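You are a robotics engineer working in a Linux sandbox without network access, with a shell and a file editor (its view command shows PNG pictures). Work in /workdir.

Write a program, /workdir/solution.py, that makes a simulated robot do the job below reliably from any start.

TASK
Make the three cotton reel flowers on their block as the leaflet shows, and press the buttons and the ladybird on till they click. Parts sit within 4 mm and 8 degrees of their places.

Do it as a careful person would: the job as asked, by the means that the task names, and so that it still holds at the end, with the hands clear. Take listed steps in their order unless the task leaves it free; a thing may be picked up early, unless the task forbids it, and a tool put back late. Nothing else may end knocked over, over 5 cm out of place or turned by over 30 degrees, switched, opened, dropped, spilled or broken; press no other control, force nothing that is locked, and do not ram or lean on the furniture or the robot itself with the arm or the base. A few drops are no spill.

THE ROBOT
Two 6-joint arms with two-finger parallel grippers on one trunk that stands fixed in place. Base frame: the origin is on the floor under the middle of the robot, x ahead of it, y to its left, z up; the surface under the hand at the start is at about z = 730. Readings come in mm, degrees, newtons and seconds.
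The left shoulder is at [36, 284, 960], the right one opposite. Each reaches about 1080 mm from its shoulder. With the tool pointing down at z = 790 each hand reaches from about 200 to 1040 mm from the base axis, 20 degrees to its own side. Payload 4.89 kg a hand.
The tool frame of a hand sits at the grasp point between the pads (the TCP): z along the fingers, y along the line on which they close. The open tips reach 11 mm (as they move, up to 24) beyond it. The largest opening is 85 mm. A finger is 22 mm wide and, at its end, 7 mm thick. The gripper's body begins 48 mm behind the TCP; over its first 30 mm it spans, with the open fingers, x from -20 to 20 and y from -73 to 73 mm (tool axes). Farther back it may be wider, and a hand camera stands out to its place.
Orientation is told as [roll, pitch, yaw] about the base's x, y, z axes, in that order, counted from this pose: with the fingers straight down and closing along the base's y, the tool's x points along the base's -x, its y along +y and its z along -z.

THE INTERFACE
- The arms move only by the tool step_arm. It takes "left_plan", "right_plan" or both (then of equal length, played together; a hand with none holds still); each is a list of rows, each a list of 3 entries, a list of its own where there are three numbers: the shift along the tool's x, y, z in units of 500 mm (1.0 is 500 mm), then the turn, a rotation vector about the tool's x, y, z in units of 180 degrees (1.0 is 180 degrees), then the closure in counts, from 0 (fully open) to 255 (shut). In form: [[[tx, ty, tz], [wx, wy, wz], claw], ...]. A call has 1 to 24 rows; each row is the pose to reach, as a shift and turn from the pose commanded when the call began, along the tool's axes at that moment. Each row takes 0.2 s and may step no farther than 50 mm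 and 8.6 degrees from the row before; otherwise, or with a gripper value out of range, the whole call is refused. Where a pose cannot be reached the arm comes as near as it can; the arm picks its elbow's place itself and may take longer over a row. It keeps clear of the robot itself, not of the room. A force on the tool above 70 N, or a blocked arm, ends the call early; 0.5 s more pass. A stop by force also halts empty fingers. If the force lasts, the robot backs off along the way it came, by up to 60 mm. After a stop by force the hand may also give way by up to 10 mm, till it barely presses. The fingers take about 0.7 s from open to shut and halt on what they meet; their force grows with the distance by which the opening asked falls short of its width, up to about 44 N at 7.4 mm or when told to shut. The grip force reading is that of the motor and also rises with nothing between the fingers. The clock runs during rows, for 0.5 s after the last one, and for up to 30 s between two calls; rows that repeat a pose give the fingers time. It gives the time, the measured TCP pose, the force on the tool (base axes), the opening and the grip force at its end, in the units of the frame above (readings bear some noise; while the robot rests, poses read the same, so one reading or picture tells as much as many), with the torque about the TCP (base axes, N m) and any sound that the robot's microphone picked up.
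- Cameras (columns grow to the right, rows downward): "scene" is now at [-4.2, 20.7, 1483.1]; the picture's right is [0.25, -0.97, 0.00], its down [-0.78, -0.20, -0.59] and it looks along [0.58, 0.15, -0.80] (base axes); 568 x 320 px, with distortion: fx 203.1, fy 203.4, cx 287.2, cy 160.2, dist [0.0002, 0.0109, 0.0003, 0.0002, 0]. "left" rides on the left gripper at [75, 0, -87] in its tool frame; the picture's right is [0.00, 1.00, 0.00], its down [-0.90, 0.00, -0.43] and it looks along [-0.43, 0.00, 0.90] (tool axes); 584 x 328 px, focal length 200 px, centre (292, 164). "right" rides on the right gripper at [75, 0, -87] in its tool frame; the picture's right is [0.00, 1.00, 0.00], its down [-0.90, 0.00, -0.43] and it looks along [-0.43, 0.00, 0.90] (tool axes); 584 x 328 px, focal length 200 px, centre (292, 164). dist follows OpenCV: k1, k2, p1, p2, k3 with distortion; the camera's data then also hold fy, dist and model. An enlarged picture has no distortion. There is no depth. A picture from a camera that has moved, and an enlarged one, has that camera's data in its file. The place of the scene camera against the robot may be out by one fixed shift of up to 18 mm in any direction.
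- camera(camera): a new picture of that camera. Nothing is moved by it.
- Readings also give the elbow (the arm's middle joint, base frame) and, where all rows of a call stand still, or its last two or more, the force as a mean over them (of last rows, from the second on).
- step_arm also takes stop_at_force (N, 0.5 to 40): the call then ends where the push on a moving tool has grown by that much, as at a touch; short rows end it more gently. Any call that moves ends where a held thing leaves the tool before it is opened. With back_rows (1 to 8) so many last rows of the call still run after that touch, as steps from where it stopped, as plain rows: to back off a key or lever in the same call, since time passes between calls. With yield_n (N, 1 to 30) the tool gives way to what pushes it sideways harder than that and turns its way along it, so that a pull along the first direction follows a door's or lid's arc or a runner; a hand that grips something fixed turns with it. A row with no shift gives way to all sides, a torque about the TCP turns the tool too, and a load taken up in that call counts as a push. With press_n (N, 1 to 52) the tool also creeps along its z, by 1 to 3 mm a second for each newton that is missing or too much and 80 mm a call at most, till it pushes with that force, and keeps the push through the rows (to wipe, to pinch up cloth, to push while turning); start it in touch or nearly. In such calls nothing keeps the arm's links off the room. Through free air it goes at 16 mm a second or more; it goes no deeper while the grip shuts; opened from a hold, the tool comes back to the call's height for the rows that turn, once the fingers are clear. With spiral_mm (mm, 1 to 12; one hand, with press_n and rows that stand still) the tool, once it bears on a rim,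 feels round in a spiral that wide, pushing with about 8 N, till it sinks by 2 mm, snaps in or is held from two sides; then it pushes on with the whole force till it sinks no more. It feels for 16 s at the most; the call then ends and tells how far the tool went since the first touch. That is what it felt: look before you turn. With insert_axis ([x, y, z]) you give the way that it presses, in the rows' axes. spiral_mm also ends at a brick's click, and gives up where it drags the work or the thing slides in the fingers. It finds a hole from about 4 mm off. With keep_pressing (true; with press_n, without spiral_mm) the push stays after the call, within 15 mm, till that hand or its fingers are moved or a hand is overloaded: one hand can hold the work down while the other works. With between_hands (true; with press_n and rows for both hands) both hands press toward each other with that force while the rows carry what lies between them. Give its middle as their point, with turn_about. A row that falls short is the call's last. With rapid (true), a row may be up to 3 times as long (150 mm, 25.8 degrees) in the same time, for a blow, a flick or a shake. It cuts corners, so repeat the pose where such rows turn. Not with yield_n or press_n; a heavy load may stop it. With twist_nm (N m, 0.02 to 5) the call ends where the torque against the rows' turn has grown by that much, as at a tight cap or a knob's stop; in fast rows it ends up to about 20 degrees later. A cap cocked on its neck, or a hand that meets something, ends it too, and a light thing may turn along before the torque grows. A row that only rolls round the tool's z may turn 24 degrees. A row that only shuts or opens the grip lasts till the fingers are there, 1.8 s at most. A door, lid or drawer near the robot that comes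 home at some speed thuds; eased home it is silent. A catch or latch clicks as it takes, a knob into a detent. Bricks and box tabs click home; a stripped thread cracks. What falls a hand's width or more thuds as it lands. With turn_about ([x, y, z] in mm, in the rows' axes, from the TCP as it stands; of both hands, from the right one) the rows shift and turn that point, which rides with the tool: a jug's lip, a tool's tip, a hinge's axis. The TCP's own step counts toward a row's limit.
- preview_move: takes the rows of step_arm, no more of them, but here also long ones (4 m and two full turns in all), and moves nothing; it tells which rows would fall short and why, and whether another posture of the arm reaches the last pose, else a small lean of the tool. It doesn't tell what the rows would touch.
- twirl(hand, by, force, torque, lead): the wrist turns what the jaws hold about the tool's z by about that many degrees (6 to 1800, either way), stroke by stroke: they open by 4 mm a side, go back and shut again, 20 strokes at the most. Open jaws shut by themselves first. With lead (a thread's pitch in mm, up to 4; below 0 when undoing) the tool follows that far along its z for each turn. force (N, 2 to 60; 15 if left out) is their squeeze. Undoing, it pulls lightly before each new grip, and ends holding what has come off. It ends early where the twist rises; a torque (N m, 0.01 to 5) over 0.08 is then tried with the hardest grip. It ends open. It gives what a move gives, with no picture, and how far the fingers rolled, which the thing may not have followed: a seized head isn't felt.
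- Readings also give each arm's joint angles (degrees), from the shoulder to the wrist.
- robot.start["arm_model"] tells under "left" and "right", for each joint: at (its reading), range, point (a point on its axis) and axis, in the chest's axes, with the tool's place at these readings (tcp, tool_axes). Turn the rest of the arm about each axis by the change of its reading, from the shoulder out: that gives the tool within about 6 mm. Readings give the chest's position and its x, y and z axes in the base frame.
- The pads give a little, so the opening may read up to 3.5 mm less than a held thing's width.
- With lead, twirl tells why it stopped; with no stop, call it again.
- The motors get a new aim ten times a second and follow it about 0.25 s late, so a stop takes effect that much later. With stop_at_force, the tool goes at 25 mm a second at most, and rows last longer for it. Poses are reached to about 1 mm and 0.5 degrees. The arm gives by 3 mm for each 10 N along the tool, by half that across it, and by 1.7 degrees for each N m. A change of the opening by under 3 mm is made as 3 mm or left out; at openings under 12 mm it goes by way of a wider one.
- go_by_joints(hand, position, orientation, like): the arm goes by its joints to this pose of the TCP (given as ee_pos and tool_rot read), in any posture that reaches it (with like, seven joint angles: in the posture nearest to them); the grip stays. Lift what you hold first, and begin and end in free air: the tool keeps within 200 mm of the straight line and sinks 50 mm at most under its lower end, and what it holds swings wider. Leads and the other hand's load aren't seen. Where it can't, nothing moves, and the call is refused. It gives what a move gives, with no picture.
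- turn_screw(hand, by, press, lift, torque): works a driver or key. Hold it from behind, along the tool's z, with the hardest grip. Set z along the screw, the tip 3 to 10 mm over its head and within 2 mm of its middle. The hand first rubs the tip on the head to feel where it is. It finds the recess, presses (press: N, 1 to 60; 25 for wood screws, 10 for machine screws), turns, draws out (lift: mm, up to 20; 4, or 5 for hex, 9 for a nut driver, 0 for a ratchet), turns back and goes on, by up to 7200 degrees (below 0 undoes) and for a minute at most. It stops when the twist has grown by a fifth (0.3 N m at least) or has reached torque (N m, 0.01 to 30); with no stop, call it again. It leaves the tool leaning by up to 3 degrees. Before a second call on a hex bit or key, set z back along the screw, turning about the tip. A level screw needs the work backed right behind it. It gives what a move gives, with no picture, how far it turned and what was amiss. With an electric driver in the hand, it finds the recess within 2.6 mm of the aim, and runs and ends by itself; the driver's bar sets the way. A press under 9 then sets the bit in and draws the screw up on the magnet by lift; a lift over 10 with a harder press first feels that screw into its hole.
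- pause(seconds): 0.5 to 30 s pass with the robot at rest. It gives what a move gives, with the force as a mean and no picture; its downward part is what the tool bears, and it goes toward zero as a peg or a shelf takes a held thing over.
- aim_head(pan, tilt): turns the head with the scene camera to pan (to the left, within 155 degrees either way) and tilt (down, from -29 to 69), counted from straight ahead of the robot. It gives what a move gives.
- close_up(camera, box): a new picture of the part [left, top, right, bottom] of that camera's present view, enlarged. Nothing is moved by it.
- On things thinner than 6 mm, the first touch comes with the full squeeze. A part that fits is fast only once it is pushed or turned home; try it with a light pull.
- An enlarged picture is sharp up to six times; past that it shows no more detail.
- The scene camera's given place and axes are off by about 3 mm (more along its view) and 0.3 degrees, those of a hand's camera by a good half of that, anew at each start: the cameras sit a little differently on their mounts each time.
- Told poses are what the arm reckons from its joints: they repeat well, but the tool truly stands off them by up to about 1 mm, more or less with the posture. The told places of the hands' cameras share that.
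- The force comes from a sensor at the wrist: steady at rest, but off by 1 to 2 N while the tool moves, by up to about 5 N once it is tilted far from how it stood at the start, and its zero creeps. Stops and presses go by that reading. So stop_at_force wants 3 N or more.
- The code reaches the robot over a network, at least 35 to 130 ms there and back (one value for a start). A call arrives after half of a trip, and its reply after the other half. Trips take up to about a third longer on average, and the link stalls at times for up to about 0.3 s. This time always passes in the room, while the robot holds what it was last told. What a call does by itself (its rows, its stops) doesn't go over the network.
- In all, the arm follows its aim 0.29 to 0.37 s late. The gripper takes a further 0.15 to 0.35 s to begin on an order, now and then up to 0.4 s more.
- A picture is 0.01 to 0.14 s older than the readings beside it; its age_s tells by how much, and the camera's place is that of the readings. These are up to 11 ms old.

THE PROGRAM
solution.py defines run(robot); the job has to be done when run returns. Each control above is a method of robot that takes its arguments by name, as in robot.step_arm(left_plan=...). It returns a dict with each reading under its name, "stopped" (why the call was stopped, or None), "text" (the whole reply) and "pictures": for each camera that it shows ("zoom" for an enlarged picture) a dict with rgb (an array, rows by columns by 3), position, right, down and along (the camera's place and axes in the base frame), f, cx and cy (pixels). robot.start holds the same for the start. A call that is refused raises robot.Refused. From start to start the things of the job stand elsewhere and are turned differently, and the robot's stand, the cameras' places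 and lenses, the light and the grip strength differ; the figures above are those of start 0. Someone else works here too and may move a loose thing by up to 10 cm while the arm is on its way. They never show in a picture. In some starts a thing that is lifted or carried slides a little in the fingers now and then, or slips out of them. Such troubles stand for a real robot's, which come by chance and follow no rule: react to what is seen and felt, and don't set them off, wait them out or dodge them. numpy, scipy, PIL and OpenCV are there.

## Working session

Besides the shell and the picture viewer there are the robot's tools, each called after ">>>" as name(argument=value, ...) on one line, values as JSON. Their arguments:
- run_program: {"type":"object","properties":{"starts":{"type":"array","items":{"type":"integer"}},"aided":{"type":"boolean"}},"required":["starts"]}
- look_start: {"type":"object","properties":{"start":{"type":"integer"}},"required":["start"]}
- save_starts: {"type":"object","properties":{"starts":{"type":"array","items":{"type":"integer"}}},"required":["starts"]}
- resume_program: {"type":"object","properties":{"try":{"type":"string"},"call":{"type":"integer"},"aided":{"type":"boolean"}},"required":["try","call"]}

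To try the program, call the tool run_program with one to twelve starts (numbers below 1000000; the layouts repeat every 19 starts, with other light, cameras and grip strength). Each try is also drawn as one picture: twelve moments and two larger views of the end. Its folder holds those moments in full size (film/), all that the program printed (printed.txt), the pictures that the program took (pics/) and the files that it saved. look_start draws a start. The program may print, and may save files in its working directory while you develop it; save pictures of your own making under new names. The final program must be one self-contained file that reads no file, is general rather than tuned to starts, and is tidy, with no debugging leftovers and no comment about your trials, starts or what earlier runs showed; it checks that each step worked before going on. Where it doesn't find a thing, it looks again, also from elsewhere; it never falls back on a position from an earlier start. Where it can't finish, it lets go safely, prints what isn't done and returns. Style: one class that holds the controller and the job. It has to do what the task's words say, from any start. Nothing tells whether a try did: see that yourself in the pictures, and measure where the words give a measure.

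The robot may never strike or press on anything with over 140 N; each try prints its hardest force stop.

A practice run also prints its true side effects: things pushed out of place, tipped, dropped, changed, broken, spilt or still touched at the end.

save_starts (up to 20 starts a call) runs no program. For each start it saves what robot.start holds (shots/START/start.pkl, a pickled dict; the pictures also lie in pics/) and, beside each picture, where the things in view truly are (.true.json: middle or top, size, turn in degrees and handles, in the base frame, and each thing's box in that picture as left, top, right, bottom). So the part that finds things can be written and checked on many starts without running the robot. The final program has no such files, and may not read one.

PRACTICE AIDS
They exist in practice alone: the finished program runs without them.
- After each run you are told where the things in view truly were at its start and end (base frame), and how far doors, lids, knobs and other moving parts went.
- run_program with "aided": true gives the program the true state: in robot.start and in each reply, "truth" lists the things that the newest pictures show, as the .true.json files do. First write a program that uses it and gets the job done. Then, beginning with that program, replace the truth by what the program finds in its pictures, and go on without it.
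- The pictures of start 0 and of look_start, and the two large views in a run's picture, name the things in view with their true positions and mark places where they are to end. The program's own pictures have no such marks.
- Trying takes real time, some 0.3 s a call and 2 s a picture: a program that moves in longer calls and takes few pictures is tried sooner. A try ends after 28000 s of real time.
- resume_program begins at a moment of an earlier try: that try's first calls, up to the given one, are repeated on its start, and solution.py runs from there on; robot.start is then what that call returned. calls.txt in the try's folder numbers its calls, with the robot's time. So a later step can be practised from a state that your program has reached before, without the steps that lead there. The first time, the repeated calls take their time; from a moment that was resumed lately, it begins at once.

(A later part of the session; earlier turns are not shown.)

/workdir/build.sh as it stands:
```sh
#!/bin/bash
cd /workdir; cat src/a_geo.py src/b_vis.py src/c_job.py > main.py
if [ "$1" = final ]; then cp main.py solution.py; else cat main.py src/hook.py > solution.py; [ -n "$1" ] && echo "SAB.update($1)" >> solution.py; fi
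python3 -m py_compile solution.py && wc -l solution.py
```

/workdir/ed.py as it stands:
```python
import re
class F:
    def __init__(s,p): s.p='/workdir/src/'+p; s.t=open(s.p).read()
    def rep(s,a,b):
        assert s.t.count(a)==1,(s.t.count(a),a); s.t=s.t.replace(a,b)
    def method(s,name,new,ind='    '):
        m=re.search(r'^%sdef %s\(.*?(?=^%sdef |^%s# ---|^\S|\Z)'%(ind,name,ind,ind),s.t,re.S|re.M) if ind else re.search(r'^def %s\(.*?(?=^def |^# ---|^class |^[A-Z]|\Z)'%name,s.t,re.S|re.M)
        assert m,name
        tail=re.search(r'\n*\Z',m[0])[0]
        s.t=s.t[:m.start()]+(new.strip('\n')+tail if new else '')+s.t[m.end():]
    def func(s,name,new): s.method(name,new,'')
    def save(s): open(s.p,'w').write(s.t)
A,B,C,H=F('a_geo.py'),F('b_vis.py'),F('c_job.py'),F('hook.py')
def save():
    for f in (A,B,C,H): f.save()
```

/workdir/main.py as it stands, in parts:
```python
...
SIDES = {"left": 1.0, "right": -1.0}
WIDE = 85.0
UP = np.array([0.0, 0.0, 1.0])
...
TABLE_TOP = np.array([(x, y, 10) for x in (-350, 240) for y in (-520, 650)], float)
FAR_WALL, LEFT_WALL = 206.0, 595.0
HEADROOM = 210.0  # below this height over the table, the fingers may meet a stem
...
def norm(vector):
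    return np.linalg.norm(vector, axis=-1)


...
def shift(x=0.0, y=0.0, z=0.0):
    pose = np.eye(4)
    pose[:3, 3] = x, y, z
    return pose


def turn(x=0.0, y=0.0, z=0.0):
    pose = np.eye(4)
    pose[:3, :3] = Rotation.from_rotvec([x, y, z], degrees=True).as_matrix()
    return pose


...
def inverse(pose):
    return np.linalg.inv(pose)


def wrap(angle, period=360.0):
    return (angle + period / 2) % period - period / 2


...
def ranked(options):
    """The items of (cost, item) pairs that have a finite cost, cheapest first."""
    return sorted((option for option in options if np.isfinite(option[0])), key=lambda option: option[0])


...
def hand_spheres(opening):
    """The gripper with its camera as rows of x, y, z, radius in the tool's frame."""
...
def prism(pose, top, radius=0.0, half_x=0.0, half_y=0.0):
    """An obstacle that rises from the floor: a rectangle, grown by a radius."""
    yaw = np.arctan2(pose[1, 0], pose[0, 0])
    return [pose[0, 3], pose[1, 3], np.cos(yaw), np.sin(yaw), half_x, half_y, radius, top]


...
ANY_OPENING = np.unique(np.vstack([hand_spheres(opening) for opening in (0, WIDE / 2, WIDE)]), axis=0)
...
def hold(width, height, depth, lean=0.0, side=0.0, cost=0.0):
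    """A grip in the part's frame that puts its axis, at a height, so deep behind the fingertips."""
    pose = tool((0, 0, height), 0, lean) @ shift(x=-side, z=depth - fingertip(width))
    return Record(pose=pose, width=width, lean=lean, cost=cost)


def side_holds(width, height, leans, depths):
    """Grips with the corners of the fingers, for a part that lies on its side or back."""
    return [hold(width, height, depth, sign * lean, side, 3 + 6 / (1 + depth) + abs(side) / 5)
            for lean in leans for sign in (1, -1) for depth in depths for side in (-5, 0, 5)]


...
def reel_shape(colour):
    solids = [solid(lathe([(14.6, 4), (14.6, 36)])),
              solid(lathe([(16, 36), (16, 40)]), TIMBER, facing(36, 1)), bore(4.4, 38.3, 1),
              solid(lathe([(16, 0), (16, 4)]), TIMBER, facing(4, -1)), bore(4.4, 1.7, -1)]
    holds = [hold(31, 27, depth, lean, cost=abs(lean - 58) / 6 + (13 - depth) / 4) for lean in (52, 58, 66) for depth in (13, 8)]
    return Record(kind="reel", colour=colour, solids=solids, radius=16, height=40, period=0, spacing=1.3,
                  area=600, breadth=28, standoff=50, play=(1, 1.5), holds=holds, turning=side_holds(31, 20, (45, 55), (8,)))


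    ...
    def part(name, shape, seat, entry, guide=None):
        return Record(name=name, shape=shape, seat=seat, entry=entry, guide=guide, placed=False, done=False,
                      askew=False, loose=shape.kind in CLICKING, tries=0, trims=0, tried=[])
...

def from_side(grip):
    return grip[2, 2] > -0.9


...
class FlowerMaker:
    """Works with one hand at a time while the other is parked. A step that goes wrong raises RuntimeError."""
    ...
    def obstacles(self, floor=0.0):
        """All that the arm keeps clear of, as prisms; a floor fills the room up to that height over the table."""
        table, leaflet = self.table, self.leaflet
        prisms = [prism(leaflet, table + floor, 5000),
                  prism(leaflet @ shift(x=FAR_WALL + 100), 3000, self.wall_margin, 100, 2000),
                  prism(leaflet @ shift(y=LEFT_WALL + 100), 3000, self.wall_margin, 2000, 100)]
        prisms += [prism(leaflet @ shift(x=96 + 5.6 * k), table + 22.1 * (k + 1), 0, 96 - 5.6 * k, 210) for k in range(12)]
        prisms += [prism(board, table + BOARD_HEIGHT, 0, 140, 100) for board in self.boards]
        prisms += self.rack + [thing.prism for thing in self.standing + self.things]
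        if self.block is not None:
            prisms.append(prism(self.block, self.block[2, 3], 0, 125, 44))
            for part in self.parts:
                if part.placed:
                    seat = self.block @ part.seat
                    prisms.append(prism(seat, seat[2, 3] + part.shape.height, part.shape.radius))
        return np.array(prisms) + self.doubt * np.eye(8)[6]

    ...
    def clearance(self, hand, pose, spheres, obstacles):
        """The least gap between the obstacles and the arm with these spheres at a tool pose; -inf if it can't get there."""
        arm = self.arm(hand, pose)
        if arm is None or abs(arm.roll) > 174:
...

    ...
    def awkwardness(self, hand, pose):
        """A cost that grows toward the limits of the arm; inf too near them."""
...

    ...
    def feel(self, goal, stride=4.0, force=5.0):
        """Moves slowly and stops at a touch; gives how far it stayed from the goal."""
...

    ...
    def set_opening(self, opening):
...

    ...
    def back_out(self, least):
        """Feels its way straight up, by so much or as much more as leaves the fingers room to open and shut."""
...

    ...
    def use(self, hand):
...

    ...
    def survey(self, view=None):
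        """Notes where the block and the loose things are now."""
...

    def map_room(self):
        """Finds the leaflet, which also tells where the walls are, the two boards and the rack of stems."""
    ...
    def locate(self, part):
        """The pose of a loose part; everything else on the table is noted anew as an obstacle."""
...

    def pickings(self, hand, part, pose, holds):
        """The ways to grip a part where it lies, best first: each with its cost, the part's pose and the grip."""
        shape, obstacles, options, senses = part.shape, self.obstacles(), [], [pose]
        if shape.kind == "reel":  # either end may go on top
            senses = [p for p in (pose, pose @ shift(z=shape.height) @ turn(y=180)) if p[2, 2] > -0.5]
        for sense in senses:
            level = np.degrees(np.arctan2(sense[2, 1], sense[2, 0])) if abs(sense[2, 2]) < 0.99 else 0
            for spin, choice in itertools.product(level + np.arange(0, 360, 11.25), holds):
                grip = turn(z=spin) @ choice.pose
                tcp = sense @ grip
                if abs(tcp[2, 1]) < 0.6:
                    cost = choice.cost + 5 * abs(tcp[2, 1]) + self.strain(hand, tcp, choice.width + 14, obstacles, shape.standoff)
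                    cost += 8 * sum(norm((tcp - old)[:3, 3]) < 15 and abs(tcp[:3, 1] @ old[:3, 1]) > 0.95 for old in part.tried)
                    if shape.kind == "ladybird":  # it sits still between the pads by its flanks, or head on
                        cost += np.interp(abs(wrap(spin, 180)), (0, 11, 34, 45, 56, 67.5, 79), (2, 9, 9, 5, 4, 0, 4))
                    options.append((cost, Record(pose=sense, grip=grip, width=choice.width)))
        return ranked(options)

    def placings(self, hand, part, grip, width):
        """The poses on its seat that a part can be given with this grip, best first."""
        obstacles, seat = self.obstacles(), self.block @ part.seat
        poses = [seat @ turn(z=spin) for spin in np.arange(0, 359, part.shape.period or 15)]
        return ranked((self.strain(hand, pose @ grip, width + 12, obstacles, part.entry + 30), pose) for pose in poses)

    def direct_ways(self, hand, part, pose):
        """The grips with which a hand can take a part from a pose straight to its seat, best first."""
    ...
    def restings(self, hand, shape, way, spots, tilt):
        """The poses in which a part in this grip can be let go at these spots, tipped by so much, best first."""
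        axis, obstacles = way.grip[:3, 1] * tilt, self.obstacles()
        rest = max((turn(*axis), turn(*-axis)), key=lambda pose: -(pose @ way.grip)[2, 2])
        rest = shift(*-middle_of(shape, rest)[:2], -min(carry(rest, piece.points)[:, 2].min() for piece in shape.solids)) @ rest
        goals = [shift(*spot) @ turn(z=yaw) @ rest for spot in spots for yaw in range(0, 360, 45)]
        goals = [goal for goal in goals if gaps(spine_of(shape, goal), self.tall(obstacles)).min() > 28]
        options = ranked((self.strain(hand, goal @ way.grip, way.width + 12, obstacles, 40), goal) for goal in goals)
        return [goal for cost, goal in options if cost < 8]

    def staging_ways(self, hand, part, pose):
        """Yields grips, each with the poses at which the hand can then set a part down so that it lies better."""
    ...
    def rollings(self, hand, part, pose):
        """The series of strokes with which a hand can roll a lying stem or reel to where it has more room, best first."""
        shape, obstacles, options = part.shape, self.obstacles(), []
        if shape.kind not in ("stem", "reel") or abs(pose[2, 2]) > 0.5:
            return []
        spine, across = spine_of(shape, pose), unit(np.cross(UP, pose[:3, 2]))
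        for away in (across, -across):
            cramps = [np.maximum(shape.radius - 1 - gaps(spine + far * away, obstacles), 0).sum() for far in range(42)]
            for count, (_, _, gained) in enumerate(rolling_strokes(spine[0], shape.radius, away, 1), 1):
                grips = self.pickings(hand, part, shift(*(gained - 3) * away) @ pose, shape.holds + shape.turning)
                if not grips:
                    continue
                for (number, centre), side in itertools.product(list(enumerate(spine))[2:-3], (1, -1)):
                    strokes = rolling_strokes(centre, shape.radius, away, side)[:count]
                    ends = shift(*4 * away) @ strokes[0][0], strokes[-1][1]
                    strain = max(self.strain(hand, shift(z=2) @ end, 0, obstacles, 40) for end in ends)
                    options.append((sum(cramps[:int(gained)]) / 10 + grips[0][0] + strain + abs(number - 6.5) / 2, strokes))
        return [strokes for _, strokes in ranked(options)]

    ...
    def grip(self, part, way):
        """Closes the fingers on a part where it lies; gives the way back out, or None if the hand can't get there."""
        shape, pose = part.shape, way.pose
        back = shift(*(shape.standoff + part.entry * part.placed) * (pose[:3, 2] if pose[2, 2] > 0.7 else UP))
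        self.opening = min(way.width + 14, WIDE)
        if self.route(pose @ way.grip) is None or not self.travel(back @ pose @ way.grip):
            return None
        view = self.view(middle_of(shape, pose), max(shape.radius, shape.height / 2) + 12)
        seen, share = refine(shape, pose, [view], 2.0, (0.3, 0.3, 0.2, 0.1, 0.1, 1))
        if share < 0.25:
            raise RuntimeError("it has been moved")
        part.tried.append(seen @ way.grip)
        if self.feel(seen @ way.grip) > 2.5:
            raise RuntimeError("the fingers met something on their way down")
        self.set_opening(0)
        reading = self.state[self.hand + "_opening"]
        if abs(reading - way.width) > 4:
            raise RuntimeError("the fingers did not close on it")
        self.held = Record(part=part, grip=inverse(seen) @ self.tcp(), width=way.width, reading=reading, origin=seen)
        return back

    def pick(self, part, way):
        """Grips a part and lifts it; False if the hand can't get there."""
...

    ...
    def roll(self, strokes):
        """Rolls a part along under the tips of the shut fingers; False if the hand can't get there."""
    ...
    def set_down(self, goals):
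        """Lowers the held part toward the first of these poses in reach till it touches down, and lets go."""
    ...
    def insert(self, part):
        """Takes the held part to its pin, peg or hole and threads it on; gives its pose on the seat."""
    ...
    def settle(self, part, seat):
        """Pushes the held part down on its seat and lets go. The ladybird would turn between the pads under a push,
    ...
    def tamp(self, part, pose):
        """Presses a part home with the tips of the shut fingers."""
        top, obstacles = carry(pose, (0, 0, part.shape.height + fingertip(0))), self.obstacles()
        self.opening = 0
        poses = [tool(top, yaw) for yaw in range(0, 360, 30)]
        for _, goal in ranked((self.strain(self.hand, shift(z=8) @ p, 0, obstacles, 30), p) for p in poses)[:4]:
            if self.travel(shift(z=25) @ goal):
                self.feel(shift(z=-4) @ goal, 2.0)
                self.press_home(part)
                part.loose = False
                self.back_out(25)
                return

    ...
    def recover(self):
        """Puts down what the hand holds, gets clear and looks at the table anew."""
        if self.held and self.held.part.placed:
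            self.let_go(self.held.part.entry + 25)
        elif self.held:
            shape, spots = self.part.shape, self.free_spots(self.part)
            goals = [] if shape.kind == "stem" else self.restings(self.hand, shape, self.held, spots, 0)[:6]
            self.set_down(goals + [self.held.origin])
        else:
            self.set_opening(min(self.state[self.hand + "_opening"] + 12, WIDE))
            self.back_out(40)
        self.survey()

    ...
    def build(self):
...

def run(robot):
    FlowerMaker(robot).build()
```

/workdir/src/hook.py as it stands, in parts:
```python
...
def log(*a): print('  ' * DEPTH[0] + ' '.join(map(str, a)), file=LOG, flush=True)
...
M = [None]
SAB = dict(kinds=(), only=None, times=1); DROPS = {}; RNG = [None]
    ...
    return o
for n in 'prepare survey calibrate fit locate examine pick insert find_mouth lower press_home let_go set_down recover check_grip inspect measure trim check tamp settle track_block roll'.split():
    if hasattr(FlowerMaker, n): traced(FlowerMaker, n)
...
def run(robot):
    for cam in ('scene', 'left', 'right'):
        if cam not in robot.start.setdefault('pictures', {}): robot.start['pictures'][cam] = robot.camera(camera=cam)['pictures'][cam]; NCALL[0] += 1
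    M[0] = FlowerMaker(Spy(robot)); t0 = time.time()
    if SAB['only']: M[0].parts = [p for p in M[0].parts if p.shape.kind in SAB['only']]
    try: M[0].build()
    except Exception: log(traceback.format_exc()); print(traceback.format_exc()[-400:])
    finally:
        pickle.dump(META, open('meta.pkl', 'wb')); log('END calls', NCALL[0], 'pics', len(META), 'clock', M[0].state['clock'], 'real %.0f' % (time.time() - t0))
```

```bash
cd /workdir && cat > /tmp/e2.py <<'EOF'
import sys; sys.path.insert(0,'/workdir')
from ed import *
A.rep('''    return Record(kind="reel", colour=colour, solids=solids, radius=16, height=40, period=0, spacing=1.3,
                  area=600, breadth=28, standoff=50, play=(1, 1.5), holds=holds, turning=side_holds(31, 20, (45, 55), (8,)))''',
'''    turning = side_holds(31, 20, (45, 55), (8,)) + [hold(31, 30, depth, lean, cost=9 - depth / 4)
                                                    for lean in (0, 20, -20, 40, 75, 90) for depth in (8, 2)]
    return Record(kind="reel", colour=colour, solids=solids, radius=16, height=40, period=0, spacing=1.3,
                  area=600, breadth=28, standoff=50, play=(1, 1.5), holds=holds, turning=turning)''')
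A.rep('''def from_side(grip):''','''def way_out(pose):
    """The direction in which a part is lifted: along its axis if it stands, else straight up."""
    return pose[:3, 2] if pose[2, 2] > 0.7 else UP


def from_side(grip):''')
C.method('strain','''
    def strain(self, hand, pose, opening, obstacles, back):
        """The cost of working at a pose that is reached from so far back; inf where there is no room."""
        if pose[2, 2] > -0.28:
            return np.inf
        spheres, ends = hand_spheres(opening), (pose, shift(*back) @ pose)
        room = self.clearance(hand, shift(z=9) @ pose, spheres, obstacles)
        touch = self.clearance(hand, pose, spheres, obstacles) if room > 0 else -np.inf
        walls = obstacles[obstacles[:, 7] >= WALL_TOP]
        if touch < -1.5 or any(self.clearance(hand, end, ANY_OPENING, walls) < 14 for end in ends):
            return np.inf
        return (4 - 4 * touch) * (touch < 0.2) + 0.5 * max(10 - room, 0) + max(self.awkwardness(hand, end) for end in ends)
''')
A.rep('FAR_WALL, LEFT_WALL = 206.0, 595.0','FAR_WALL, LEFT_WALL, WALL_TOP = 206.0, 595.0, 3000.0')
C.rep('FAR_WALL + 100), 3000,','FAR_WALL + 100), WALL_TOP,'); C.rep('LEFT_WALL + 100), 3000,','LEFT_WALL + 100), WALL_TOP,')
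C.method('pickings','''
    def pickings(self, hand, part, pose, holds):
        """The ways to grip a part where it lies, best first: each with its cost, the part's pose and the grip."""
        shape, obstacles, options, senses = part.shape, self.obstacles(), [], [pose]
        if shape.kind == "reel":  # either end may go on top
            senses = [p for p in (pose, pose @ shift(z=shape.height) @ turn(y=180)) if p[2, 2] > -0.5]
        for sense in senses:
            level = np.degrees(np.arctan2(sense[2, 1], sense[2, 0])) if abs(sense[2, 2]) < 0.99 else 0
            back = shape.standoff * way_out(sense)
            for spin, choice in itertools.product(level + np.arange(0, 360, 11.25), holds):
                grip = turn(z=spin) @ choice.pose
                tcp = sense @ grip
                if abs(tcp[2, 1]) > 0.6:
                    continue
                cost, opening = min((more + self.strain(hand, tcp, choice.width + spare, obstacles, back), choice.width + spare)
                                    for spare, more in ((14, 0), (7, 3)))
                cost += choice.cost + 5 * abs(tcp[2, 1])
                cost += 8 * sum(norm((tcp - old)[:3, 3]) < 15 and abs(tcp[:3, 1] @ old[:3, 1]) > 0.95 for old in part.tried)
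                if shape.kind == "ladybird":  # it sits still between the pads by its flanks, or head on
                    cost += np.interp(abs(wrap(spin, 180)), (0, 11, 34, 45, 56, 67.5, 79), (2, 9, 9, 5, 4, 0, 4))
                options.append((cost, Record(pose=sense, grip=grip, width=choice.width, opening=opening)))
        return ranked(options)
''')
C.rep('width + 12, obstacles, part.entry + 30), pose)','width + 12, obstacles, (part.entry + 30) * UP), pose)')
C.rep('way.width + 12, obstacles, 40), goal)','way.width + 12, obstacles, shape.standoff * UP), goal)')
C.rep('0, obstacles, 40) for end in ends)','0, obstacles, 40 * UP) for end in ends)')
C.rep('0, obstacles, 30), p)','0, obstacles, 30 * UP), p)')
C.rep('''        back = shift(*(shape.standoff + part.entry * part.placed) * (pose[:3, 2] if pose[2, 2] > 0.7 else UP))
        self.opening = min(way.width + 14, WIDE)
''','''        back = shift(*(shape.standoff + part.entry * part.placed) * way_out(pose))
        self.opening = way.opening
        part.tried.append(pose @ way.grip)
''')
C.rep('''        part.tried.append(seen @ way.grip)
        if self.feel(seen @ way.grip) > 2.5:''','''        if self.feel(seen @ way.grip) > (6 if shape.kind == "reel" else 2.5):''')
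C.rep('''        self.held = Record(part=part, grip=inverse(seen) @ self.tcp(), width=way.width, reading=reading, origin=seen)''',
'''        self.held = Record(part=part, grip=inverse(seen) @ self.tcp(), width=way.width, reading=reading, origin=seen)''')
C.rep('''            self.set_opening(min(self.state[self.hand + "_opening"] + 12, WIDE))
            self.back_out(40)''','''            self.set_opening(self.opening or min(self.state[self.hand + "_opening"] + 7, WIDE))
            self.back_out(40)''')
C.method('fit','''
    def fetch(self, part, pose, hands):
        """Takes a part from where it lies to its seat; False if no grip allows that."""
        ways = [(cost + 2 * (hand != self.hand), (hand, way)) for hand in hands for cost, way in self.direct_ways(hand, part, pose)]
        for _, (hand, way) in ranked(ways):
            self.use(hand)
            if self.pick(part, way):
                self.settle(part, self.insert(part))
                return True
        return False

    def restage(self, part, pose, hands):
        """Sets a part down where, and as, it is easier to take; False if no grip allows that."""
        for hand in hands:
            for way, goals in itertools.islice(self.staging_ways(hand, part, pose), 6):
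                self.use(hand)
                if self.pick(part, way):
                    self.set_down(goals)
                    self.survey()
                    return True
        return False

    def work_free(self, part, pose, hands):
        """Rolls a part out of a tight place; False if no hand can get at it."""
        for hand in hands:
            for strokes in self.rollings(hand, part, pose)[:6]:
                self.use(hand)
                if self.roll(strokes):
                    self.survey()
                    return True
        return False

    def fit(self, part):
        """One try at taking a part from where it lies to its seat, or else to a better place to take it from."""
        pose = self.locate(part)
        if norm((pose - self.block @ part.seat)[:2, 3]) < 6:
            part.placed = True
            return
        hands = sorted(SIDES, key=lambda hand: hand != self.hand)
        for _ in range(3):
            if any(means(part, pose, hands) for means in (self.fetch, self.restage, self.work_free)):
                return
            for thing in self.things:  # give up some of the margin round the other loose things
                thing.prism[6:] = thing.prism[6] - 3, thing.prism[7] - 3
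        raise RuntimeError("no hand can take it")
''')
save()
EOF
python3 /tmp/e2.py && ./build.sh && cat t_plan.py | head -40; grep "block <P" runs/031_start39/log.txt | tail -1
```

```text
1810 solution.py
import re,pickle,time,sys
exec(open('/workdir/main.py').read())
np.set_printoptions(suppress=True,precision=1,linewidth=200)
L={}; s=None
for l in open('/workdir/all_truth.txt'):
    if l.startswith('==='): s=int(l.split()[-1]); L[s]=[]; continue
    m=re.match(r'\s+(.*?) \[(.*?)\] \[(.*?)\] (\S+) (\d+) \[(.*?)\]',l)
    if m: L[s].append(dict(name=m[1],c=np.array(eval(m[2])),yaw=float(m[4]),tilt=int(m[5]),top=eval(m[6])[1]))
start=pickle.load(open('shots/0/start.pkl','rb'))
rng=np.random.default_rng(int(sys.argv[1]) if len(sys.argv)>1 else 0)
for s,T in [(s,L[s]) for s in (eval(sys.argv[2]) if len(sys.argv)>2 else range(19))]:
    M=FlowerMaker(Record(start=start)); M.doubt=0; t0=time.time()
    g=lambda n:[t for t in T if n in t['name']]
    c=g('long')[0]['c']+[45,-338,0]; M.leaflet=shift(c[0],c[1],730); M.boards=[M.leaflet@shift(-140,k*280) for k in(1,-1)]
    b=g('block')[0]; M.block=shift(*b['c'][:2],766)@turn(z=b['yaw'])
    M.rack=[prism(shift(*t['c']),764,4,15,32) for t in g('stem') if 'board' not in t['name']]
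    items=[t for t in T if not any(k in t['name'] for k in('board','block','leaflet'))]
    for t in items:
        n=t['name']; t['thing']=Record(prism=prism(shift(*t['c']),*( (t['top']+8,10) if 'stem' in n else (782,24) if 'reel' in n else (758,31) if 'tin' in n else (758,17))))
    shirt=Record(prism=prism(M.leaflet@shift(74,505),800,4,100,100)); out=[]
    for p in M.parts:
        k=p.shape.kind; cand=[t for t in items if k in t['name'] and (k in('ladybird','button') or p.name.split()[0] in t['name'])]
        if not cand: out.append('?'); p.placed=True; continue
        t=cand[0]; M.things=[x['thing'] for x in items]+[shirt]
        h=min(SIDES,key=lambda n:(130-t['c'][1])*SIDES[n]); M.hand=h; nv=len(M.viewpoints(t['c'],AROUND,None))
        items=[x for x in items if x is not t]; M.things=[x['thing'] for x in items]+[shirt]
        # tilt away from the nearest board edge
        bd=min(M.boards,key=lambda B:norm(B[:3,3]-t['c'])); q=carry(inverse(bd),t['c']); a=(0 if q[0]>0 else 180) if abs(abs(q[0])-140)<abs(abs(q[1])-100) else (90 if q[1]>0 else -90)
        if t['tilt']>60: a=rng.uniform(0,360)
        P=shift(*t['c'])@turn(z=a)@turn(y=t['tilt'])@turn(z=t['yaw']-a)@shift(z=-p.shape.height/2)
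        r={hh:M.direct_ways(hh,p,P) for hh in SIDES}; best=min([(v[0][0],hh,v[0][1]) for hh,v in r.items() if v],key=lambda x:x[0],default=None)
        txt='%s%.0f'%(best[1][0],best[0]) if best else 'NONE:'+p.name+str([len(list(itertools.islice(M.staging_ways(hh,p,P),2))) for hh in SIDES])
        if best:
            M.hand=best[1]; w=best[2]; M.held=Record(part=p,grip=w.grip,width=w.width)
            pl=M.placings(M.hand,p,w.grip,w.width)[0][1]
            if not M.viewpoints(carry(M.block@p.seat,p.entry*UP),PAST,pl@w.grip): txt+='NOPAST'
            M.held=None
        out.append(txt+('' if nv else 'NOLOOK')); p.placed=True
    print(s,' '.join(out),'%.0fs'%(time.time()-t0),flush=True)
    block <P [464.9 152.8 766.4] t0.0 y-98.0> leaflet <P [624.3 145.2 730.4] t0.0 y1.0> shift [ 4.7  3.6 -4.4] table 730.4
```

```bash
cd /workdir && cat > /tmp/e3.py <<'EOF'
import sys; sys.path.insert(0,'/workdir')
from ed import *
C.rep('''        else:
            self.set_opening(self.opening or min(self.state[self.hand + "_opening"] + 7, WIDE))''','''        elif self.tcp()[2, 3] < self.table + 1.5 * HEADROOM:
            self.set_opening(self.opening or min(self.state[self.hand + "_opening"] + 7, WIDE))''')
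H.rep('''    try: M[0].build()''','''    if SAB.get('upto'): M[0].parts = M[0].parts[:SAB['upto']]
    if SAB.get('skip'):
        _prep = M[0].prepare
        def prep():
            _prep()
            for p in M[0].parts[:SAB['skip']]: p.placed = p.done = True; p.loose = False
            M[0].map_room()
        M[0].prepare = prep
    try: M[0].build()''')
H.rep("settle track_block roll'","settle track_block roll restage work_free'")
save()
EOF
python3 /tmp/e3.py && ./build.sh "skip=4, upto=5" && timeout 500 python3 t_plan.py 0 "range(0,8)"
```

```text
1819 solution.py
0 l0 l0 l0 l0 l1 l0 l0 l0 l0 r0 r0 l3 r0 14s
1 r8 l0 l0 l0 l6 l4 l0 r1 r1 r0 r0 r0 r0 14s
2 r5 l0 l0 l0 l0 NONE:purple reel[2, 0] l0 r1 l0 l0 l0 r0 r0 18s
3 r8 l0 l0 l0 l9 l2 l0 r1 l0 l0 r0 r0 l0 13s
4 r13 l0 l0 l0 l0 l6 l0 r5 l0 l0 l0 NONE:button on the purple flower[2, 2] l3 22s
5 l3 l0 l0 l0 r1 r1 r1 r0 l0 l0 r0 r0 r0 15s
6 r1 l0 l0 l0 l2 l2 l0 r4 r0 r0 r0 l0 l2 16s
7 l1 l0 l0 l0 l1 l0 l1 l1 r1 l0 l0 l0 r3 14s
```

>>> resume_program(try="031_start39", call=442, aided=true)

```text
start 39: the program ran to its end; ended at 813 s after 147 calls; force stops 0; side effects: none; picture: runs/032_start39/film.png
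truly, at the start (base frame, mm): flower block middle [465.0, 153.0, 751.0], turned -98.0 degrees; short green stem middle [570.0, 366.0, 801.0], turned 91.0 degrees; pink cotton reel middle [518.0, 442.0, 758.0], turned 85.0 degrees; pink tin flower middle [635.0, -229.0, 742.0], turned -8.0 degrees; long green stem middle [568.0, 482.0, 828.0], turned 91.0 degrees; purple cotton reel middle [505.0, 493.0, 758.0], turned 77.0 degrees; purple tin flower middle [507.0, -244.0, 742.0], turned -148.0 degrees; medium green stem middle [569.0, 424.0, 814.0], turned 91.0 degrees; orange cotton reel middle [354.0, 391.0, 758.0], turned -158.0 degrees; orange tin flower middle [563.0, -53.0, 744.0], turned -110.0 degrees; yellow button middle [367.0, -73.0, 743.0], turned 59.0 degrees; yellow button middle [611.0, -115.0, 743.0], turned -97.0 degrees; yellow button middle [560.0, -123.0, 743.0], turned -130.0 degrees; wooden ladybird middle [432.0, -32.0, 743.0], turned 61.0 degrees; flower leaflet middle [717.0, 147.0, 863.0], turned -89.0 degrees; petal board middle [487.0, -138.0, 734.0], turned -89.0 degrees
truly, at the end (base frame, mm): flower block middle [465.0, 153.0, 751.0], turned -98.0 degrees; short green stem middle [476.0, 234.0, 799.0], turned 52.0 degrees; pink cotton reel middle [476.0, 233.0, 786.0], turned -145.0 degrees; pink tin flower middle [635.0, -229.0, 742.0], turned -8.0 degrees; long green stem middle [465.0, 153.0, 826.0], turned 24.0 degrees; purple cotton reel middle [508.0, 492.0, 758.0], turned 76.0 degrees; purple tin flower middle [507.0, -244.0, 742.0], turned -148.0 degrees; medium green stem middle [454.0, 71.0, 812.0], turned -131.0 degrees; orange cotton reel middle [357.0, 392.0, 758.0], turned -158.0 degrees; orange tin flower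 middle [563.0, -53.0, 744.0], turned -110.0 degrees; yellow button middle [367.0, -73.0, 743.0], turned 59.0 degrees; yellow button middle [611.0, -115.0, 743.0], turned -97.0 degrees; yellow button middle [560.0, -123.0, 743.0], turned -130.0 degrees; wooden ladybird middle [434.0, 116.0, 774.0], turned -101.0 degrees
All three flowers and the ladybird are in place.
```

```bash
cd /workdir && cat > /tmp/e4.py <<'EOF'
import sys; sys.path.insert(0,'/workdir')
from ed import *
H.rep('''def run(robot):''','''_attempt = FlowerMaker.attempt
def attempt(self, name, step, *a):
    p = self.part
    if SAB['kinds'] and name == p.name and p.tries > 7:
        log('!! GAVE UP', p.name); print('GAVE UP', p.name)
        for q in self.parts[self.parts.index(p):]:
            if q is p or (p.shape.kind != 'reel' and np.allclose(q.seat[:2, 3], p.seat[:2, 3])): q.done = True; q.askew = True; q.loose = False
        return True
    try: step(*a)
    except (RuntimeError, self.robot.Refused) as e:
        log('!! TROUBLE', name, e)
        if not (SAB['kinds'] and 'slipped' in str(e)): print(f'{name}: {e}')
        return False
    return True
FlowerMaker.attempt = attempt
def run(robot):''')
save()
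EOF
python3 /tmp/e4.py && ./build.sh "kinds=('ladybird','reel','flower','button')"
```

```text
1834 solution.py
```

>>> run_program(starts=[44,57,59,61,62,65,66,67], aided=true)

```text
start 44: the program ran to its end; ended at 1893 s after 1387 calls; force stops 0; side effects: none; picture: runs/033_start44/film.png
truly, at the start (base frame, mm): flower block middle [472.0, 66.0, 751.0], turned -95.0 degrees; short green stem middle [585.0, 272.0, 801.0], turned 90.0 degrees; pink cotton reel middle [490.0, 388.0, 758.0], turned 48.0 degrees; pink tin flower middle [633.0, -281.0, 743.0], turned 125.0 degrees; long green stem middle [585.0, 388.0, 828.0], turned 90.0 degrees; purple cotton reel middle [394.0, 407.0, 758.0], turned 3.0 degrees; purple tin flower middle [366.0, -237.0, 744.0], turned -125.0 degrees; medium green stem middle [585.0, 330.0, 814.0], turned 90.0 degrees; orange cotton reel middle [493.0, 318.0, 758.0], turned -97.0 degrees; orange tin flower middle [575.0, -181.0, 744.0], turned 90.0 degrees; yellow button middle [387.0, -145.0, 743.0], turned -63.0 degrees; yellow button middle [444.0, -201.0, 743.0], turned -106.0 degrees; yellow button middle [459.0, -349.0, 735.0], turned -95.0 degrees; wooden ladybird middle [553.0, -120.0, 742.0], turned 32.0 degrees; flower leaflet middle [726.0, 50.0, 863.0], turned -90.0 degrees; stem board middle [490.0, 330.0, 747.0], turned -90.0 degrees
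truly, at the end (base frame, mm): flower block middle [552.0, 61.0, 751.0], turned -99.0 degrees; short green stem middle [565.0, 142.0, 799.0], turned 66.0 degrees; pink cotton reel middle [565.0, 142.0, 786.0], turned 99.0 degrees; pink tin flower middle [612.0, 10.0, 747.0], turned 142.0 degrees; long green stem middle [551.0, 61.0, 826.0], turned 47.0 degrees; purple cotton reel middle [551.0, 61.0, 786.0], turned 26.0 degrees; purple tin flower middle [551.0, 60.0, 898.0], turned -145.0 degrees; medium green stem middle [539.0, -20.0, 812.0], turned 28.0 degrees; orange cotton reel middle [538.0, -19.0, 786.0], turned -136.0 degrees; orange tin flower middle [538.0, -19.0, 870.0], turned 157.0 degrees; yellow button middle [414.0, 103.0, 735.0], turned -10.0 degrees; yellow button middle [539.0, -19.0, 882.0], turned 172.0 degrees; yellow button middle [552.0, 61.0, 910.0], turned 32.0 degrees; wooden ladybird middle [520.0, 25.0, 774.0], turned -102.0 degrees
pink flower: no hand can take it
pink flower: no hand can take it
pink flower: no hand can take it
pink flower: no hand can take it
pink flower: no hand can take it
pink flower: no hand can take it
GAVE UP pink flower
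button on the pink flower: its seat was not found
GAVE UP pink flower
Not done: pink flower, button on the pink flower

start 57: the program ran to its end; ended at 3084 s after 2203 calls; force stops 0; side effects: rf reel c on the floor; picture: runs/033_start57/film.png
truly, at the start (base frame, mm): flower block middle [452.0, 192.0, 751.0], turned 37.0 degrees; short green stem middle [585.0, 422.0, 801.0], turned 90.0 degrees; pink cotton reel middle [385.0, 597.0, 754.0], turned 36.0 degrees; pink tin flower middle [688.0, -98.0, 736.0], turned -139.0 degrees; long green stem middle [585.0, 538.0, 828.0], turned 90.0 degrees; purple cotton reel middle [362.0, 501.0, 758.0], turned -24.0 degrees; purple tin flower middle [432.0, -168.0, 744.0], turned -97.0 degrees; medium green stem middle [585.0, 480.0, 814.0], turned 90.0 degrees; orange cotton reel middle [521.0, 444.0, 758.0], turned 92.0 degrees; orange tin flower middle [551.0, -23.0, 744.0], turned -15.0 degrees; yellow button middle [373.0, 15.0, 743.0], turned -180.0 degrees; yellow button middle [689.0, -195.0, 735.0], turned 102.0 degrees; yellow button middle [584.0, -195.0, 735.0], turned 44.0 degrees; wooden ladybird middle [474.0, 15.0, 745.0], turned 38.0 degrees; flower leaflet middle [726.0, 200.0, 863.0], turned -90.0 degrees; petal board middle [490.0, -80.0, 734.0], turned -90.0 degrees
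truly, at the end (base frame, mm): flower block middle [452.0, 192.0, 751.0], turned 37.0 degrees; short green stem middle [387.0, 143.0, 799.0], turned 27.0 degrees; pink cotton reel middle [387.0, 142.0, 786.0], turned -155.0 degrees; pink tin flower middle [386.0, 143.0, 843.0], turned -142.0 degrees; long green stem middle [452.0, 192.0, 826.0], turned 48.0 degrees; purple cotton reel middle [451.0, 192.0, 786.0], turned 122.0 degrees; purple tin flower middle [491.0, 217.0, 779.0], turned -53.0 degrees; medium green stem middle [518.0, 241.0, 812.0], turned 67.0 degrees; orange cotton reel middle [236.0, 601.0, 15.0], turned -128.0 degrees; orange tin flower middle [518.0, 241.0, 870.0], turned 37.0 degrees; yellow button middle [517.0, 241.0, 882.0], turned -158.0 degrees; yellow button middle [387.0, 143.0, 855.0], turned 139.0 degrees; yellow button middle [534.0, 69.0, 735.0], turned 122.0 degrees; wooden ladybird middle [500.0, 196.0, 774.0], turned 37.0 degrees
orange reel: it was not found
orange reel: it was not found
orange reel: it was not found
orange reel: it was not found
orange reel: it was not found
orange reel: it was not found
GAVE UP orange reel
purple flower: it was not found
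purple flower: it was not found
purple flower: it was not found
purple flower: it was not found
purple flower: it was not found
purple flower: it was not found
GAVE UP purple flower
button on the purple flower: its seat was not found
GAVE UP purple flower
Not done: orange reel, purple flower, button on the purple flower

start 59: the program ran to its end; ended at 2422 s after 1766 calls; force stops 0; side effects: rf button a on the floor; picture: runs/033_start59/film.png
truly, at the start (base frame, mm): flower block middle [508.0, 80.0, 751.0], turned 33.0 degrees; short green stem middle [635.0, 322.0, 801.0], turned 90.0 degrees; pink cotton reel middle [553.0, 401.0, 758.0], turned -46.0 degrees; pink tin flower middle [656.0, -293.0, 740.0], turned 178.0 degrees; long green stem middle [635.0, 438.0, 828.0], turned 90.0 degrees; purple cotton reel middle [561.0, 526.0, 750.0], turned 171.0 degrees; purple tin flower middle [507.0, -265.0, 744.0], turned 62.0 degrees; medium green stem middle [635.0, 380.0, 814.0], turned 90.0 degrees; orange cotton reel middle [530.0, 456.0, 758.0], turned 100.0 degrees; orange tin flower middle [625.0, -131.0, 744.0], turned 90.0 degrees; yellow button middle [385.0, -74.0, 735.0], turned -80.0 degrees; yellow button middle [470.0, -142.0, 743.0], turned -147.0 degrees; yellow button middle [721.0, -179.0, 735.0], turned -68.0 degrees; wooden ladybird middle [465.0, -75.0, 743.0], turned -170.0 degrees; flower leaflet middle [776.0, 100.0, 863.0], turned -90.0 degrees; stem board middle [540.0, 380.0, 747.0], turned -90.0 degrees
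truly, at the end (base frame, mm): flower block middle [508.0, 80.0, 751.0], turned 33.0 degrees; short green stem middle [438.0, 34.0, 799.0], turned 22.0 degrees; pink cotton reel middle [439.0, 34.0, 786.0], turned -66.0 degrees; pink tin flower middle [561.0, -61.0, 737.0], turned -85.0 degrees; long green stem middle [508.0, 80.0, 826.0], turned 78.0 degrees; purple cotton reel middle [508.0, 80.0, 786.0], turned 152.0 degrees; purple tin flower middle [508.0, 80.0, 898.0], turned 168.0 degrees; medium green stem middle [577.0, 125.0, 812.0], turned 77.0 degrees; orange cotton reel middle [576.0, 125.0, 786.0], turned -12.0 degrees; orange tin flower middle [576.0, 126.0, 870.0], turned 84.0 degrees; yellow button middle [575.0, 95.0, 777.0], turned 9.0 degrees; yellow button middle [508.0, 80.0, 910.0], turned -62.0 degrees; wooden ladybird middle [556.0, 81.0, 774.0], turned 32.0 degrees
pink flower: the fingers did not close on it
pink flower: the fingers did not close on it
pink flower: the fingers did not close on it
pink flower: the fingers did not close on it
pink flower: the fingers did not close on it
pink flower: the fingers did not close on it
GAVE UP pink flower
button on the orange flower: it was not found
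button on the orange flower: it was not found
button on the orange flower: it was not found
button on the orange flower: it was not found
button on the orange flower: it was not found
button on the orange flower: it was not found
GAVE UP button on the orange flower
button on the pink flower: it was not found
button on the pink flower: it was not found
button on the pink flower: it was not found
button on the pink flower: it was not found
button on the pink flower: it was not found
button on the pink flower: it was not found
button on the pink flower: it was not found
GAVE UP button on the pink flower
GAVE UP button on the orange flower
Not done: pink flower, button on the pink flower, button on the orange flower

start 61: the program ran to its end; ended at 1926 s after 1386 calls; force stops 0; side effects: none; picture: runs/033_start61/film.png
truly, at the start (base frame, mm): flower block middle [407.0, 110.0, 751.0], turned 130.0 degrees; short green stem middle [535.0, 322.0, 801.0], turned 90.0 degrees; pink cotton reel middle [426.0, 523.0, 750.0], turned 44.0 degrees; pink tin flower middle [588.0, -171.0, 742.0], turned -46.0 degrees; long green stem middle [535.0, 438.0, 828.0], turned 90.0 degrees; purple cotton reel middle [326.0, 497.0, 754.0], turned -55.0 degrees; purple tin flower middle [569.0, -276.0, 744.0], turned 63.0 degrees; medium green stem middle [535.0, 380.0, 814.0], turned 90.0 degrees; orange cotton reel middle [326.0, 435.0, 758.0], turned -119.0 degrees; orange tin flower middle [313.0, -107.0, 744.0], turned 51.0 degrees; yellow button middle [419.0, -75.0, 741.0], turned 168.0 degrees; yellow button middle [385.0, -165.0, 743.0], turned -80.0 degrees; yellow button middle [425.0, -294.0, 735.0], turned -90.0 degrees; wooden ladybird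 middle [470.0, -74.0, 743.0], turned -128.0 degrees; flower leaflet middle [676.0, 100.0, 863.0], turned -90.0 degrees; petal board middle [440.0, -180.0, 734.0], turned -90.0 degrees
truly, at the end (base frame, mm): flower block middle [403.0, 111.0, 751.0], turned 128.0 degrees; short green stem middle [454.0, 46.0, 799.0], turned 7.0 degrees; pink cotton reel middle [454.0, 47.0, 786.0], turned -150.0 degrees; pink tin flower middle [455.0, 46.0, 843.0], turned 71.0 degrees; long green stem middle [403.0, 111.0, 826.0], turned 68.0 degrees; purple cotton reel middle [403.0, 110.0, 786.0], turned -51.0 degrees; purple tin flower middle [403.0, 111.0, 898.0], turned 127.0 degrees; medium green stem middle [352.0, 175.0, 812.0], turned 38.0 degrees; orange cotton reel middle [352.0, 175.0, 786.0], turned -62.0 degrees; orange tin flower middle [353.0, 176.0, 870.0], turned 25.0 degrees; yellow button middle [454.0, 46.0, 855.0], turned 75.0 degrees; yellow button middle [403.0, 111.0, 910.0], turned 29.0 degrees; yellow button middle [352.0, 175.0, 882.0], turned -71.0 degrees; wooden ladybird middle [397.0, 159.0, 774.0], turned 129.0 degrees
All three flowers and the ladybird are in place.

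start 62: the program ran to its end; ended at 2258 s after 1738 calls; force stops 0; side effects: rf button a on the floor; picture: runs/033_start62/film.png
truly, at the start (base frame, mm): flower block middle [435.0, 120.0, 751.0], turned -105.0 degrees; short green stem middle [535.0, 322.0, 801.0], turned 90.0 degrees; pink cotton reel middle [312.0, 420.0, 758.0], turned 137.0 degrees; pink tin flower middle [624.0, -184.0, 736.0], turned -178.0 degrees; long green stem middle [535.0, 438.0, 828.0], turned 90.0 degrees; purple cotton reel middle [370.0, 436.0, 758.0], turned 48.0 degrees; purple tin flower middle [515.0, -237.0, 744.0], turned 15.0 degrees; medium green stem middle [535.0, 380.0, 814.0], turned 90.0 degrees; orange cotton reel middle [489.0, 364.0, 758.0], turned 121.0 degrees; orange tin flower middle [525.0, -131.0, 744.0], turned 90.0 degrees; yellow button middle [319.0, -75.0, 741.0], turned 160.0 degrees; yellow button middle [619.0, -281.0, 735.0], turned 82.0 degrees; yellow button middle [399.0, -197.0, 743.0], turned 89.0 degrees; wooden ladybird middle [293.0, -165.0, 743.0], turned 180.0 degrees; flower leaflet middle [676.0, 100.0, 863.0], turned -90.0 degrees
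truly, at the end (base frame, mm): flower block middle [435.0, 120.0, 751.0], turned -105.0 degrees; pink cotton reel middle [456.0, 199.0, 786.0], turned 69.0 degrees; pink tin flower middle [457.0, 199.0, 843.0], turned 16.0 degrees; long green stem middle [436.0, 120.0, 826.0], turned 62.0 degrees; purple cotton reel middle [436.0, 121.0, 786.0], turned -17.0 degrees; purple tin flower middle [435.0, 120.0, 898.0], turned 30.0 degrees; medium green stem middle [415.0, 39.0, 813.0], turned 83.0 degrees; orange cotton reel middle [415.0, 40.0, 786.0], turned -143.0 degrees; orange tin flower middle [415.0, 38.0, 870.0], turned 147.0 degrees; yellow button middle [456.0, 199.0, 855.0], turned 126.0 degrees; yellow button middle [436.0, 120.0, 910.0], turned -94.0 degrees; wooden ladybird middle [400.0, 87.0, 774.0], turned -103.0 degrees
button on the orange flower: it was not found
button on the orange flower: it was not found
button on the orange flower: it was not found
button on the orange flower: it was not found
button on the orange flower: it was not found
button on the orange flower: it was not found
button on the orange flower: it was not found
GAVE UP button on the orange flower
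GAVE UP button on the orange flower
Not done: button on the orange flower

start 65: the program ran to its end; ended at 2186 s after 1425 calls; force stops 0; side effects: none; picture: runs/033_start65/film.png
truly, at the start (base frame, mm): flower block middle [496.0, 138.0, 751.0], turned -141.0 degrees; short green stem middle [635.0, 372.0, 801.0], turned 90.0 degrees; pink cotton reel middle [424.0, 547.0, 754.0], turned 49.0 degrees; pink tin flower middle [622.0, -227.0, 744.0], turned 10.0 degrees; long green stem middle [635.0, 488.0, 828.0], turned 90.0 degrees; purple cotton reel middle [572.0, 512.0, 758.0], turned -110.0 degrees; purple tin flower middle [527.0, -144.0, 744.0], turned 32.0 degrees; medium green stem middle [635.0, 430.0, 814.0], turned 90.0 degrees; orange cotton reel middle [382.0, 364.0, 754.0], turned 156.0 degrees; orange tin flower middle [545.0, -57.0, 744.0], turned 88.0 degrees; yellow button middle [486.0, -31.0, 743.0], turned -105.0 degrees; yellow button middle [705.0, -91.0, 735.0], turned -72.0 degrees; yellow button middle [420.0, -226.0, 743.0], turned 100.0 degrees; wooden ladybird middle [403.0, -49.0, 745.0], turned 146.0 degrees; flower leaflet middle [776.0, 150.0, 863.0], turned -90.0 degrees; petal board middle [540.0, -130.0, 734.0], turned -90.0 degrees
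truly, at the end (base frame, mm): flower block middle [496.0, 138.0, 751.0], turned -141.0 degrees; short green stem middle [560.0, 190.0, 799.0], turned 25.0 degrees; pink cotton reel middle [559.0, 190.0, 786.0], turned 98.0 degrees; pink tin flower middle [560.0, 190.0, 843.0], turned 39.0 degrees; long green stem middle [496.0, 138.0, 826.0], turned 41.0 degrees; purple cotton reel middle [496.0, 139.0, 786.0], turned -60.0 degrees; purple tin flower middle [496.0, 138.0, 898.0], turned 84.0 degrees; medium green stem middle [432.0, 87.0, 813.0], turned 53.0 degrees; orange cotton reel middle [432.0, 87.0, 786.0], turned 98.0 degrees; orange tin flower middle [531.0, -28.0, 737.0], turned 114.0 degrees; yellow button middle [403.0, 253.0, 735.0], turned 163.0 degrees; yellow button middle [496.0, 138.0, 910.0], turned -136.0 degrees; yellow button middle [560.0, 190.0, 855.0], turned 121.0 degrees; wooden ladybird middle [448.0, 132.0, 774.0], turned -142.0 degrees
pink reel: it has been moved
orange flower: the fingers did not close on it
orange flower: the fingers did not close on it
orange flower: the fingers did not close on it
orange flower: the fingers did not close on it
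orange flower: the fingers did not close on it
GAVE UP orange flower
button on the orange flower: its seat was not found
GAVE UP orange flower
Not done: orange flower, button on the orange flower

start 66: the program ran to its end; ended at 1679 s after 1198 calls; force stops 0; side effects: none; picture: runs/033_start66/film.png
truly, at the start (base frame, mm): flower block middle [471.0, 145.0, 751.0], turned -12.0 degrees; short green stem middle [585.0, 422.0, 801.0], turned 90.0 degrees; pink cotton reel middle [503.0, 564.0, 758.0], turned -150.0 degrees; pink tin flower middle [580.0, -147.0, 744.0], turned -172.0 degrees; long green stem middle [585.0, 538.0, 828.0], turned 90.0 degrees; purple cotton reel middle [383.0, 534.0, 758.0], turned -168.0 degrees; purple tin flower middle [490.0, -128.0, 744.0], turned 90.0 degrees; medium green stem middle [585.0, 480.0, 814.0], turned 90.0 degrees; orange tin flower middle [575.0, -31.0, 744.0], turned 90.0 degrees; yellow button middle [503.0, -40.0, 743.0], turned -126.0 degrees; yellow button middle [555.0, -85.0, 743.0], turned -164.0 degrees; yellow button middle [454.0, -194.0, 735.0], turned -139.0 degrees; wooden ladybird middle [468.0, 1.0, 745.0], turned 87.0 degrees; flower leaflet middle [726.0, 200.0, 863.0], turned -90.0 degrees; petal board middle [490.0, -80.0, 734.0], turned -90.0 degrees; stem board middle [490.0, 480.0, 747.0], turned -90.0 degrees
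truly, at the end (base frame, mm): flower block middle [471.0, 145.0, 751.0], turned -12.0 degrees; short green stem middle [391.0, 161.0, 799.0], turned 18.0 degrees; pink cotton reel middle [392.0, 161.0, 786.0], turned -165.0 degrees; pink tin flower middle [391.0, 162.0, 843.0], turned -132.0 degrees; long green stem middle [471.0, 145.0, 826.0], turned 33.0 degrees; purple cotton reel middle [471.0, 145.0, 786.0], turned 3.0 degrees; purple tin flower middle [471.0, 146.0, 898.0], turned 123.0 degrees; medium green stem middle [551.0, 128.0, 812.0], turned 33.0 degrees; orange cotton reel middle [551.0, 128.0, 786.0], turned 27.0 degrees; orange tin flower middle [551.0, 129.0, 870.0], turned 91.0 degrees; yellow button middle [503.0, -40.0, 743.0], turned -126.0 degrees; yellow button middle [555.0, -85.0, 743.0], turned -164.0 degrees; yellow button middle [424.0, 94.0, 741.0], turned -113.0 degrees; wooden ladybird middle [506.0, 112.0, 774.0], turned -12.0 degrees
button on the pink flower: no hand can take it
button on the pink flower: no hand can take it
button on the pink flower: no hand can take it
button on the pink flower: no hand can take it
button on the pink flower: no hand can take it
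button on the pink flower: no hand can take it
GAVE UP button on the pink flower
button on the purple flower: no hand can take it
button on the purple flower: no hand can take it
button on the purple flower: no hand can take it
button on the purple flower: no hand can take it
button on the purple flower: no hand can take it
button on the purple flower: no hand can take it
button on the purple flower: no hand can take it
GAVE UP button on the purple flower
button on the orange flower: no hand can take it
button on the orange flower: no hand can take it
button on the orange flower: no hand can take it
button on the orange flower: no hand can take it
button on the orange flower: no hand can take it
button on the orange flower: no hand can take it
button on the orange flower: no hand can take it
GAVE UP button on the orange flower
GAVE UP button on the pink flower
GAVE UP button on the purple flower
GAVE UP button on the orange flower
Not done: button on the pink flower, button on the purple flower, button on the orange flower

start 67: the program ran to its end; ended at 3016 s after 2111 calls; force stops 0; side effects: rf button a on the floor; picture: runs/033_start67/film.png
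truly, at the start (base frame, mm): flower block middle [480.0, 178.0, 751.0], turned -167.0 degrees; short green stem middle [585.0, 372.0, 801.0], turned 90.0 degrees; pink cotton reel middle [508.0, 549.0, 750.0], turned 31.0 degrees; pink tin flower middle [616.0, -221.0, 744.0], turned 164.0 degrees; long green stem middle [585.0, 488.0, 828.0], turned 90.0 degrees; purple cotton reel middle [368.0, 436.0, 758.0], turned -166.0 degrees; purple tin flower middle [499.0, -170.0, 744.0], turned -107.0 degrees; medium green stem middle [585.0, 430.0, 814.0], turned 90.0 degrees; orange cotton reel middle [413.0, 492.0, 758.0], turned 84.0 degrees; orange tin flower middle [552.0, -38.0, 744.0], turned -21.0 degrees; yellow button middle [392.0, -35.0, 743.0], turned -166.0 degrees; yellow button middle [432.0, -238.0, 740.0], turned -178.0 degrees; yellow button middle [613.0, -147.0, 743.0], turned 33.0 degrees; wooden ladybird middle [465.0, -51.0, 745.0], turned -15.0 degrees; flower leaflet middle [726.0, 150.0, 863.0], turned -90.0 degrees; petal board middle [490.0, -130.0, 734.0], turned -90.0 degrees
truly, at the end (base frame, mm): flower block middle [480.0, 179.0, 751.0], turned -167.0 degrees; short green stem middle [560.0, 198.0, 799.0], turned 39.0 degrees; pink cotton reel middle [560.0, 197.0, 786.0], turned 15.0 degrees; pink tin flower middle [560.0, 198.0, 843.0], turned 12.0 degrees; long green stem middle [480.0, 179.0, 826.0], turned 70.0 degrees; purple tin flower middle [480.0, 179.0, 898.0], turned -31.0 degrees; medium green stem middle [400.0, 160.0, 812.0], turned 43.0 degrees; orange cotton reel middle [400.0, 160.0, 786.0], turned 21.0 degrees; orange tin flower middle [401.0, 160.0, 870.0], turned 39.0 degrees; yellow button middle [-264.0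, 690.0, 5.0], turned 0.0 degrees; yellow button middle [560.0, 198.0, 855.0], turned -103.0 degrees; yellow button middle [480.0, 179.0, 910.0], turned 61.0 degrees; wooden ladybird middle [500.0, 47.0, 738.0], turned -148.0 degrees
GAVE UP ladybird
purple reel: it was not found
purple reel: it was not found
purple reel: it was not found
purple reel: it was not found
purple reel: it was not found
purple reel: it was not found
GAVE UP purple reel
pink flower: the fingers did not close on it
pink flower: the fingers did not close on it
pink flower: the fingers did not close on it
pink flower: the fingers did not close on it
GAVE UP pink flower
button on the orange flower: the fingers met something on their way down
button on the orange flower: no hand can take it
button on the orange flower: no hand can take it
button on the orange flower: no hand can take it
button on the orange flower: no hand can take it
GAVE UP button on the orange flower
GAVE UP button on the orange flower
Not done: ladybird, purple reel, pink flower, button on the orange flower
```

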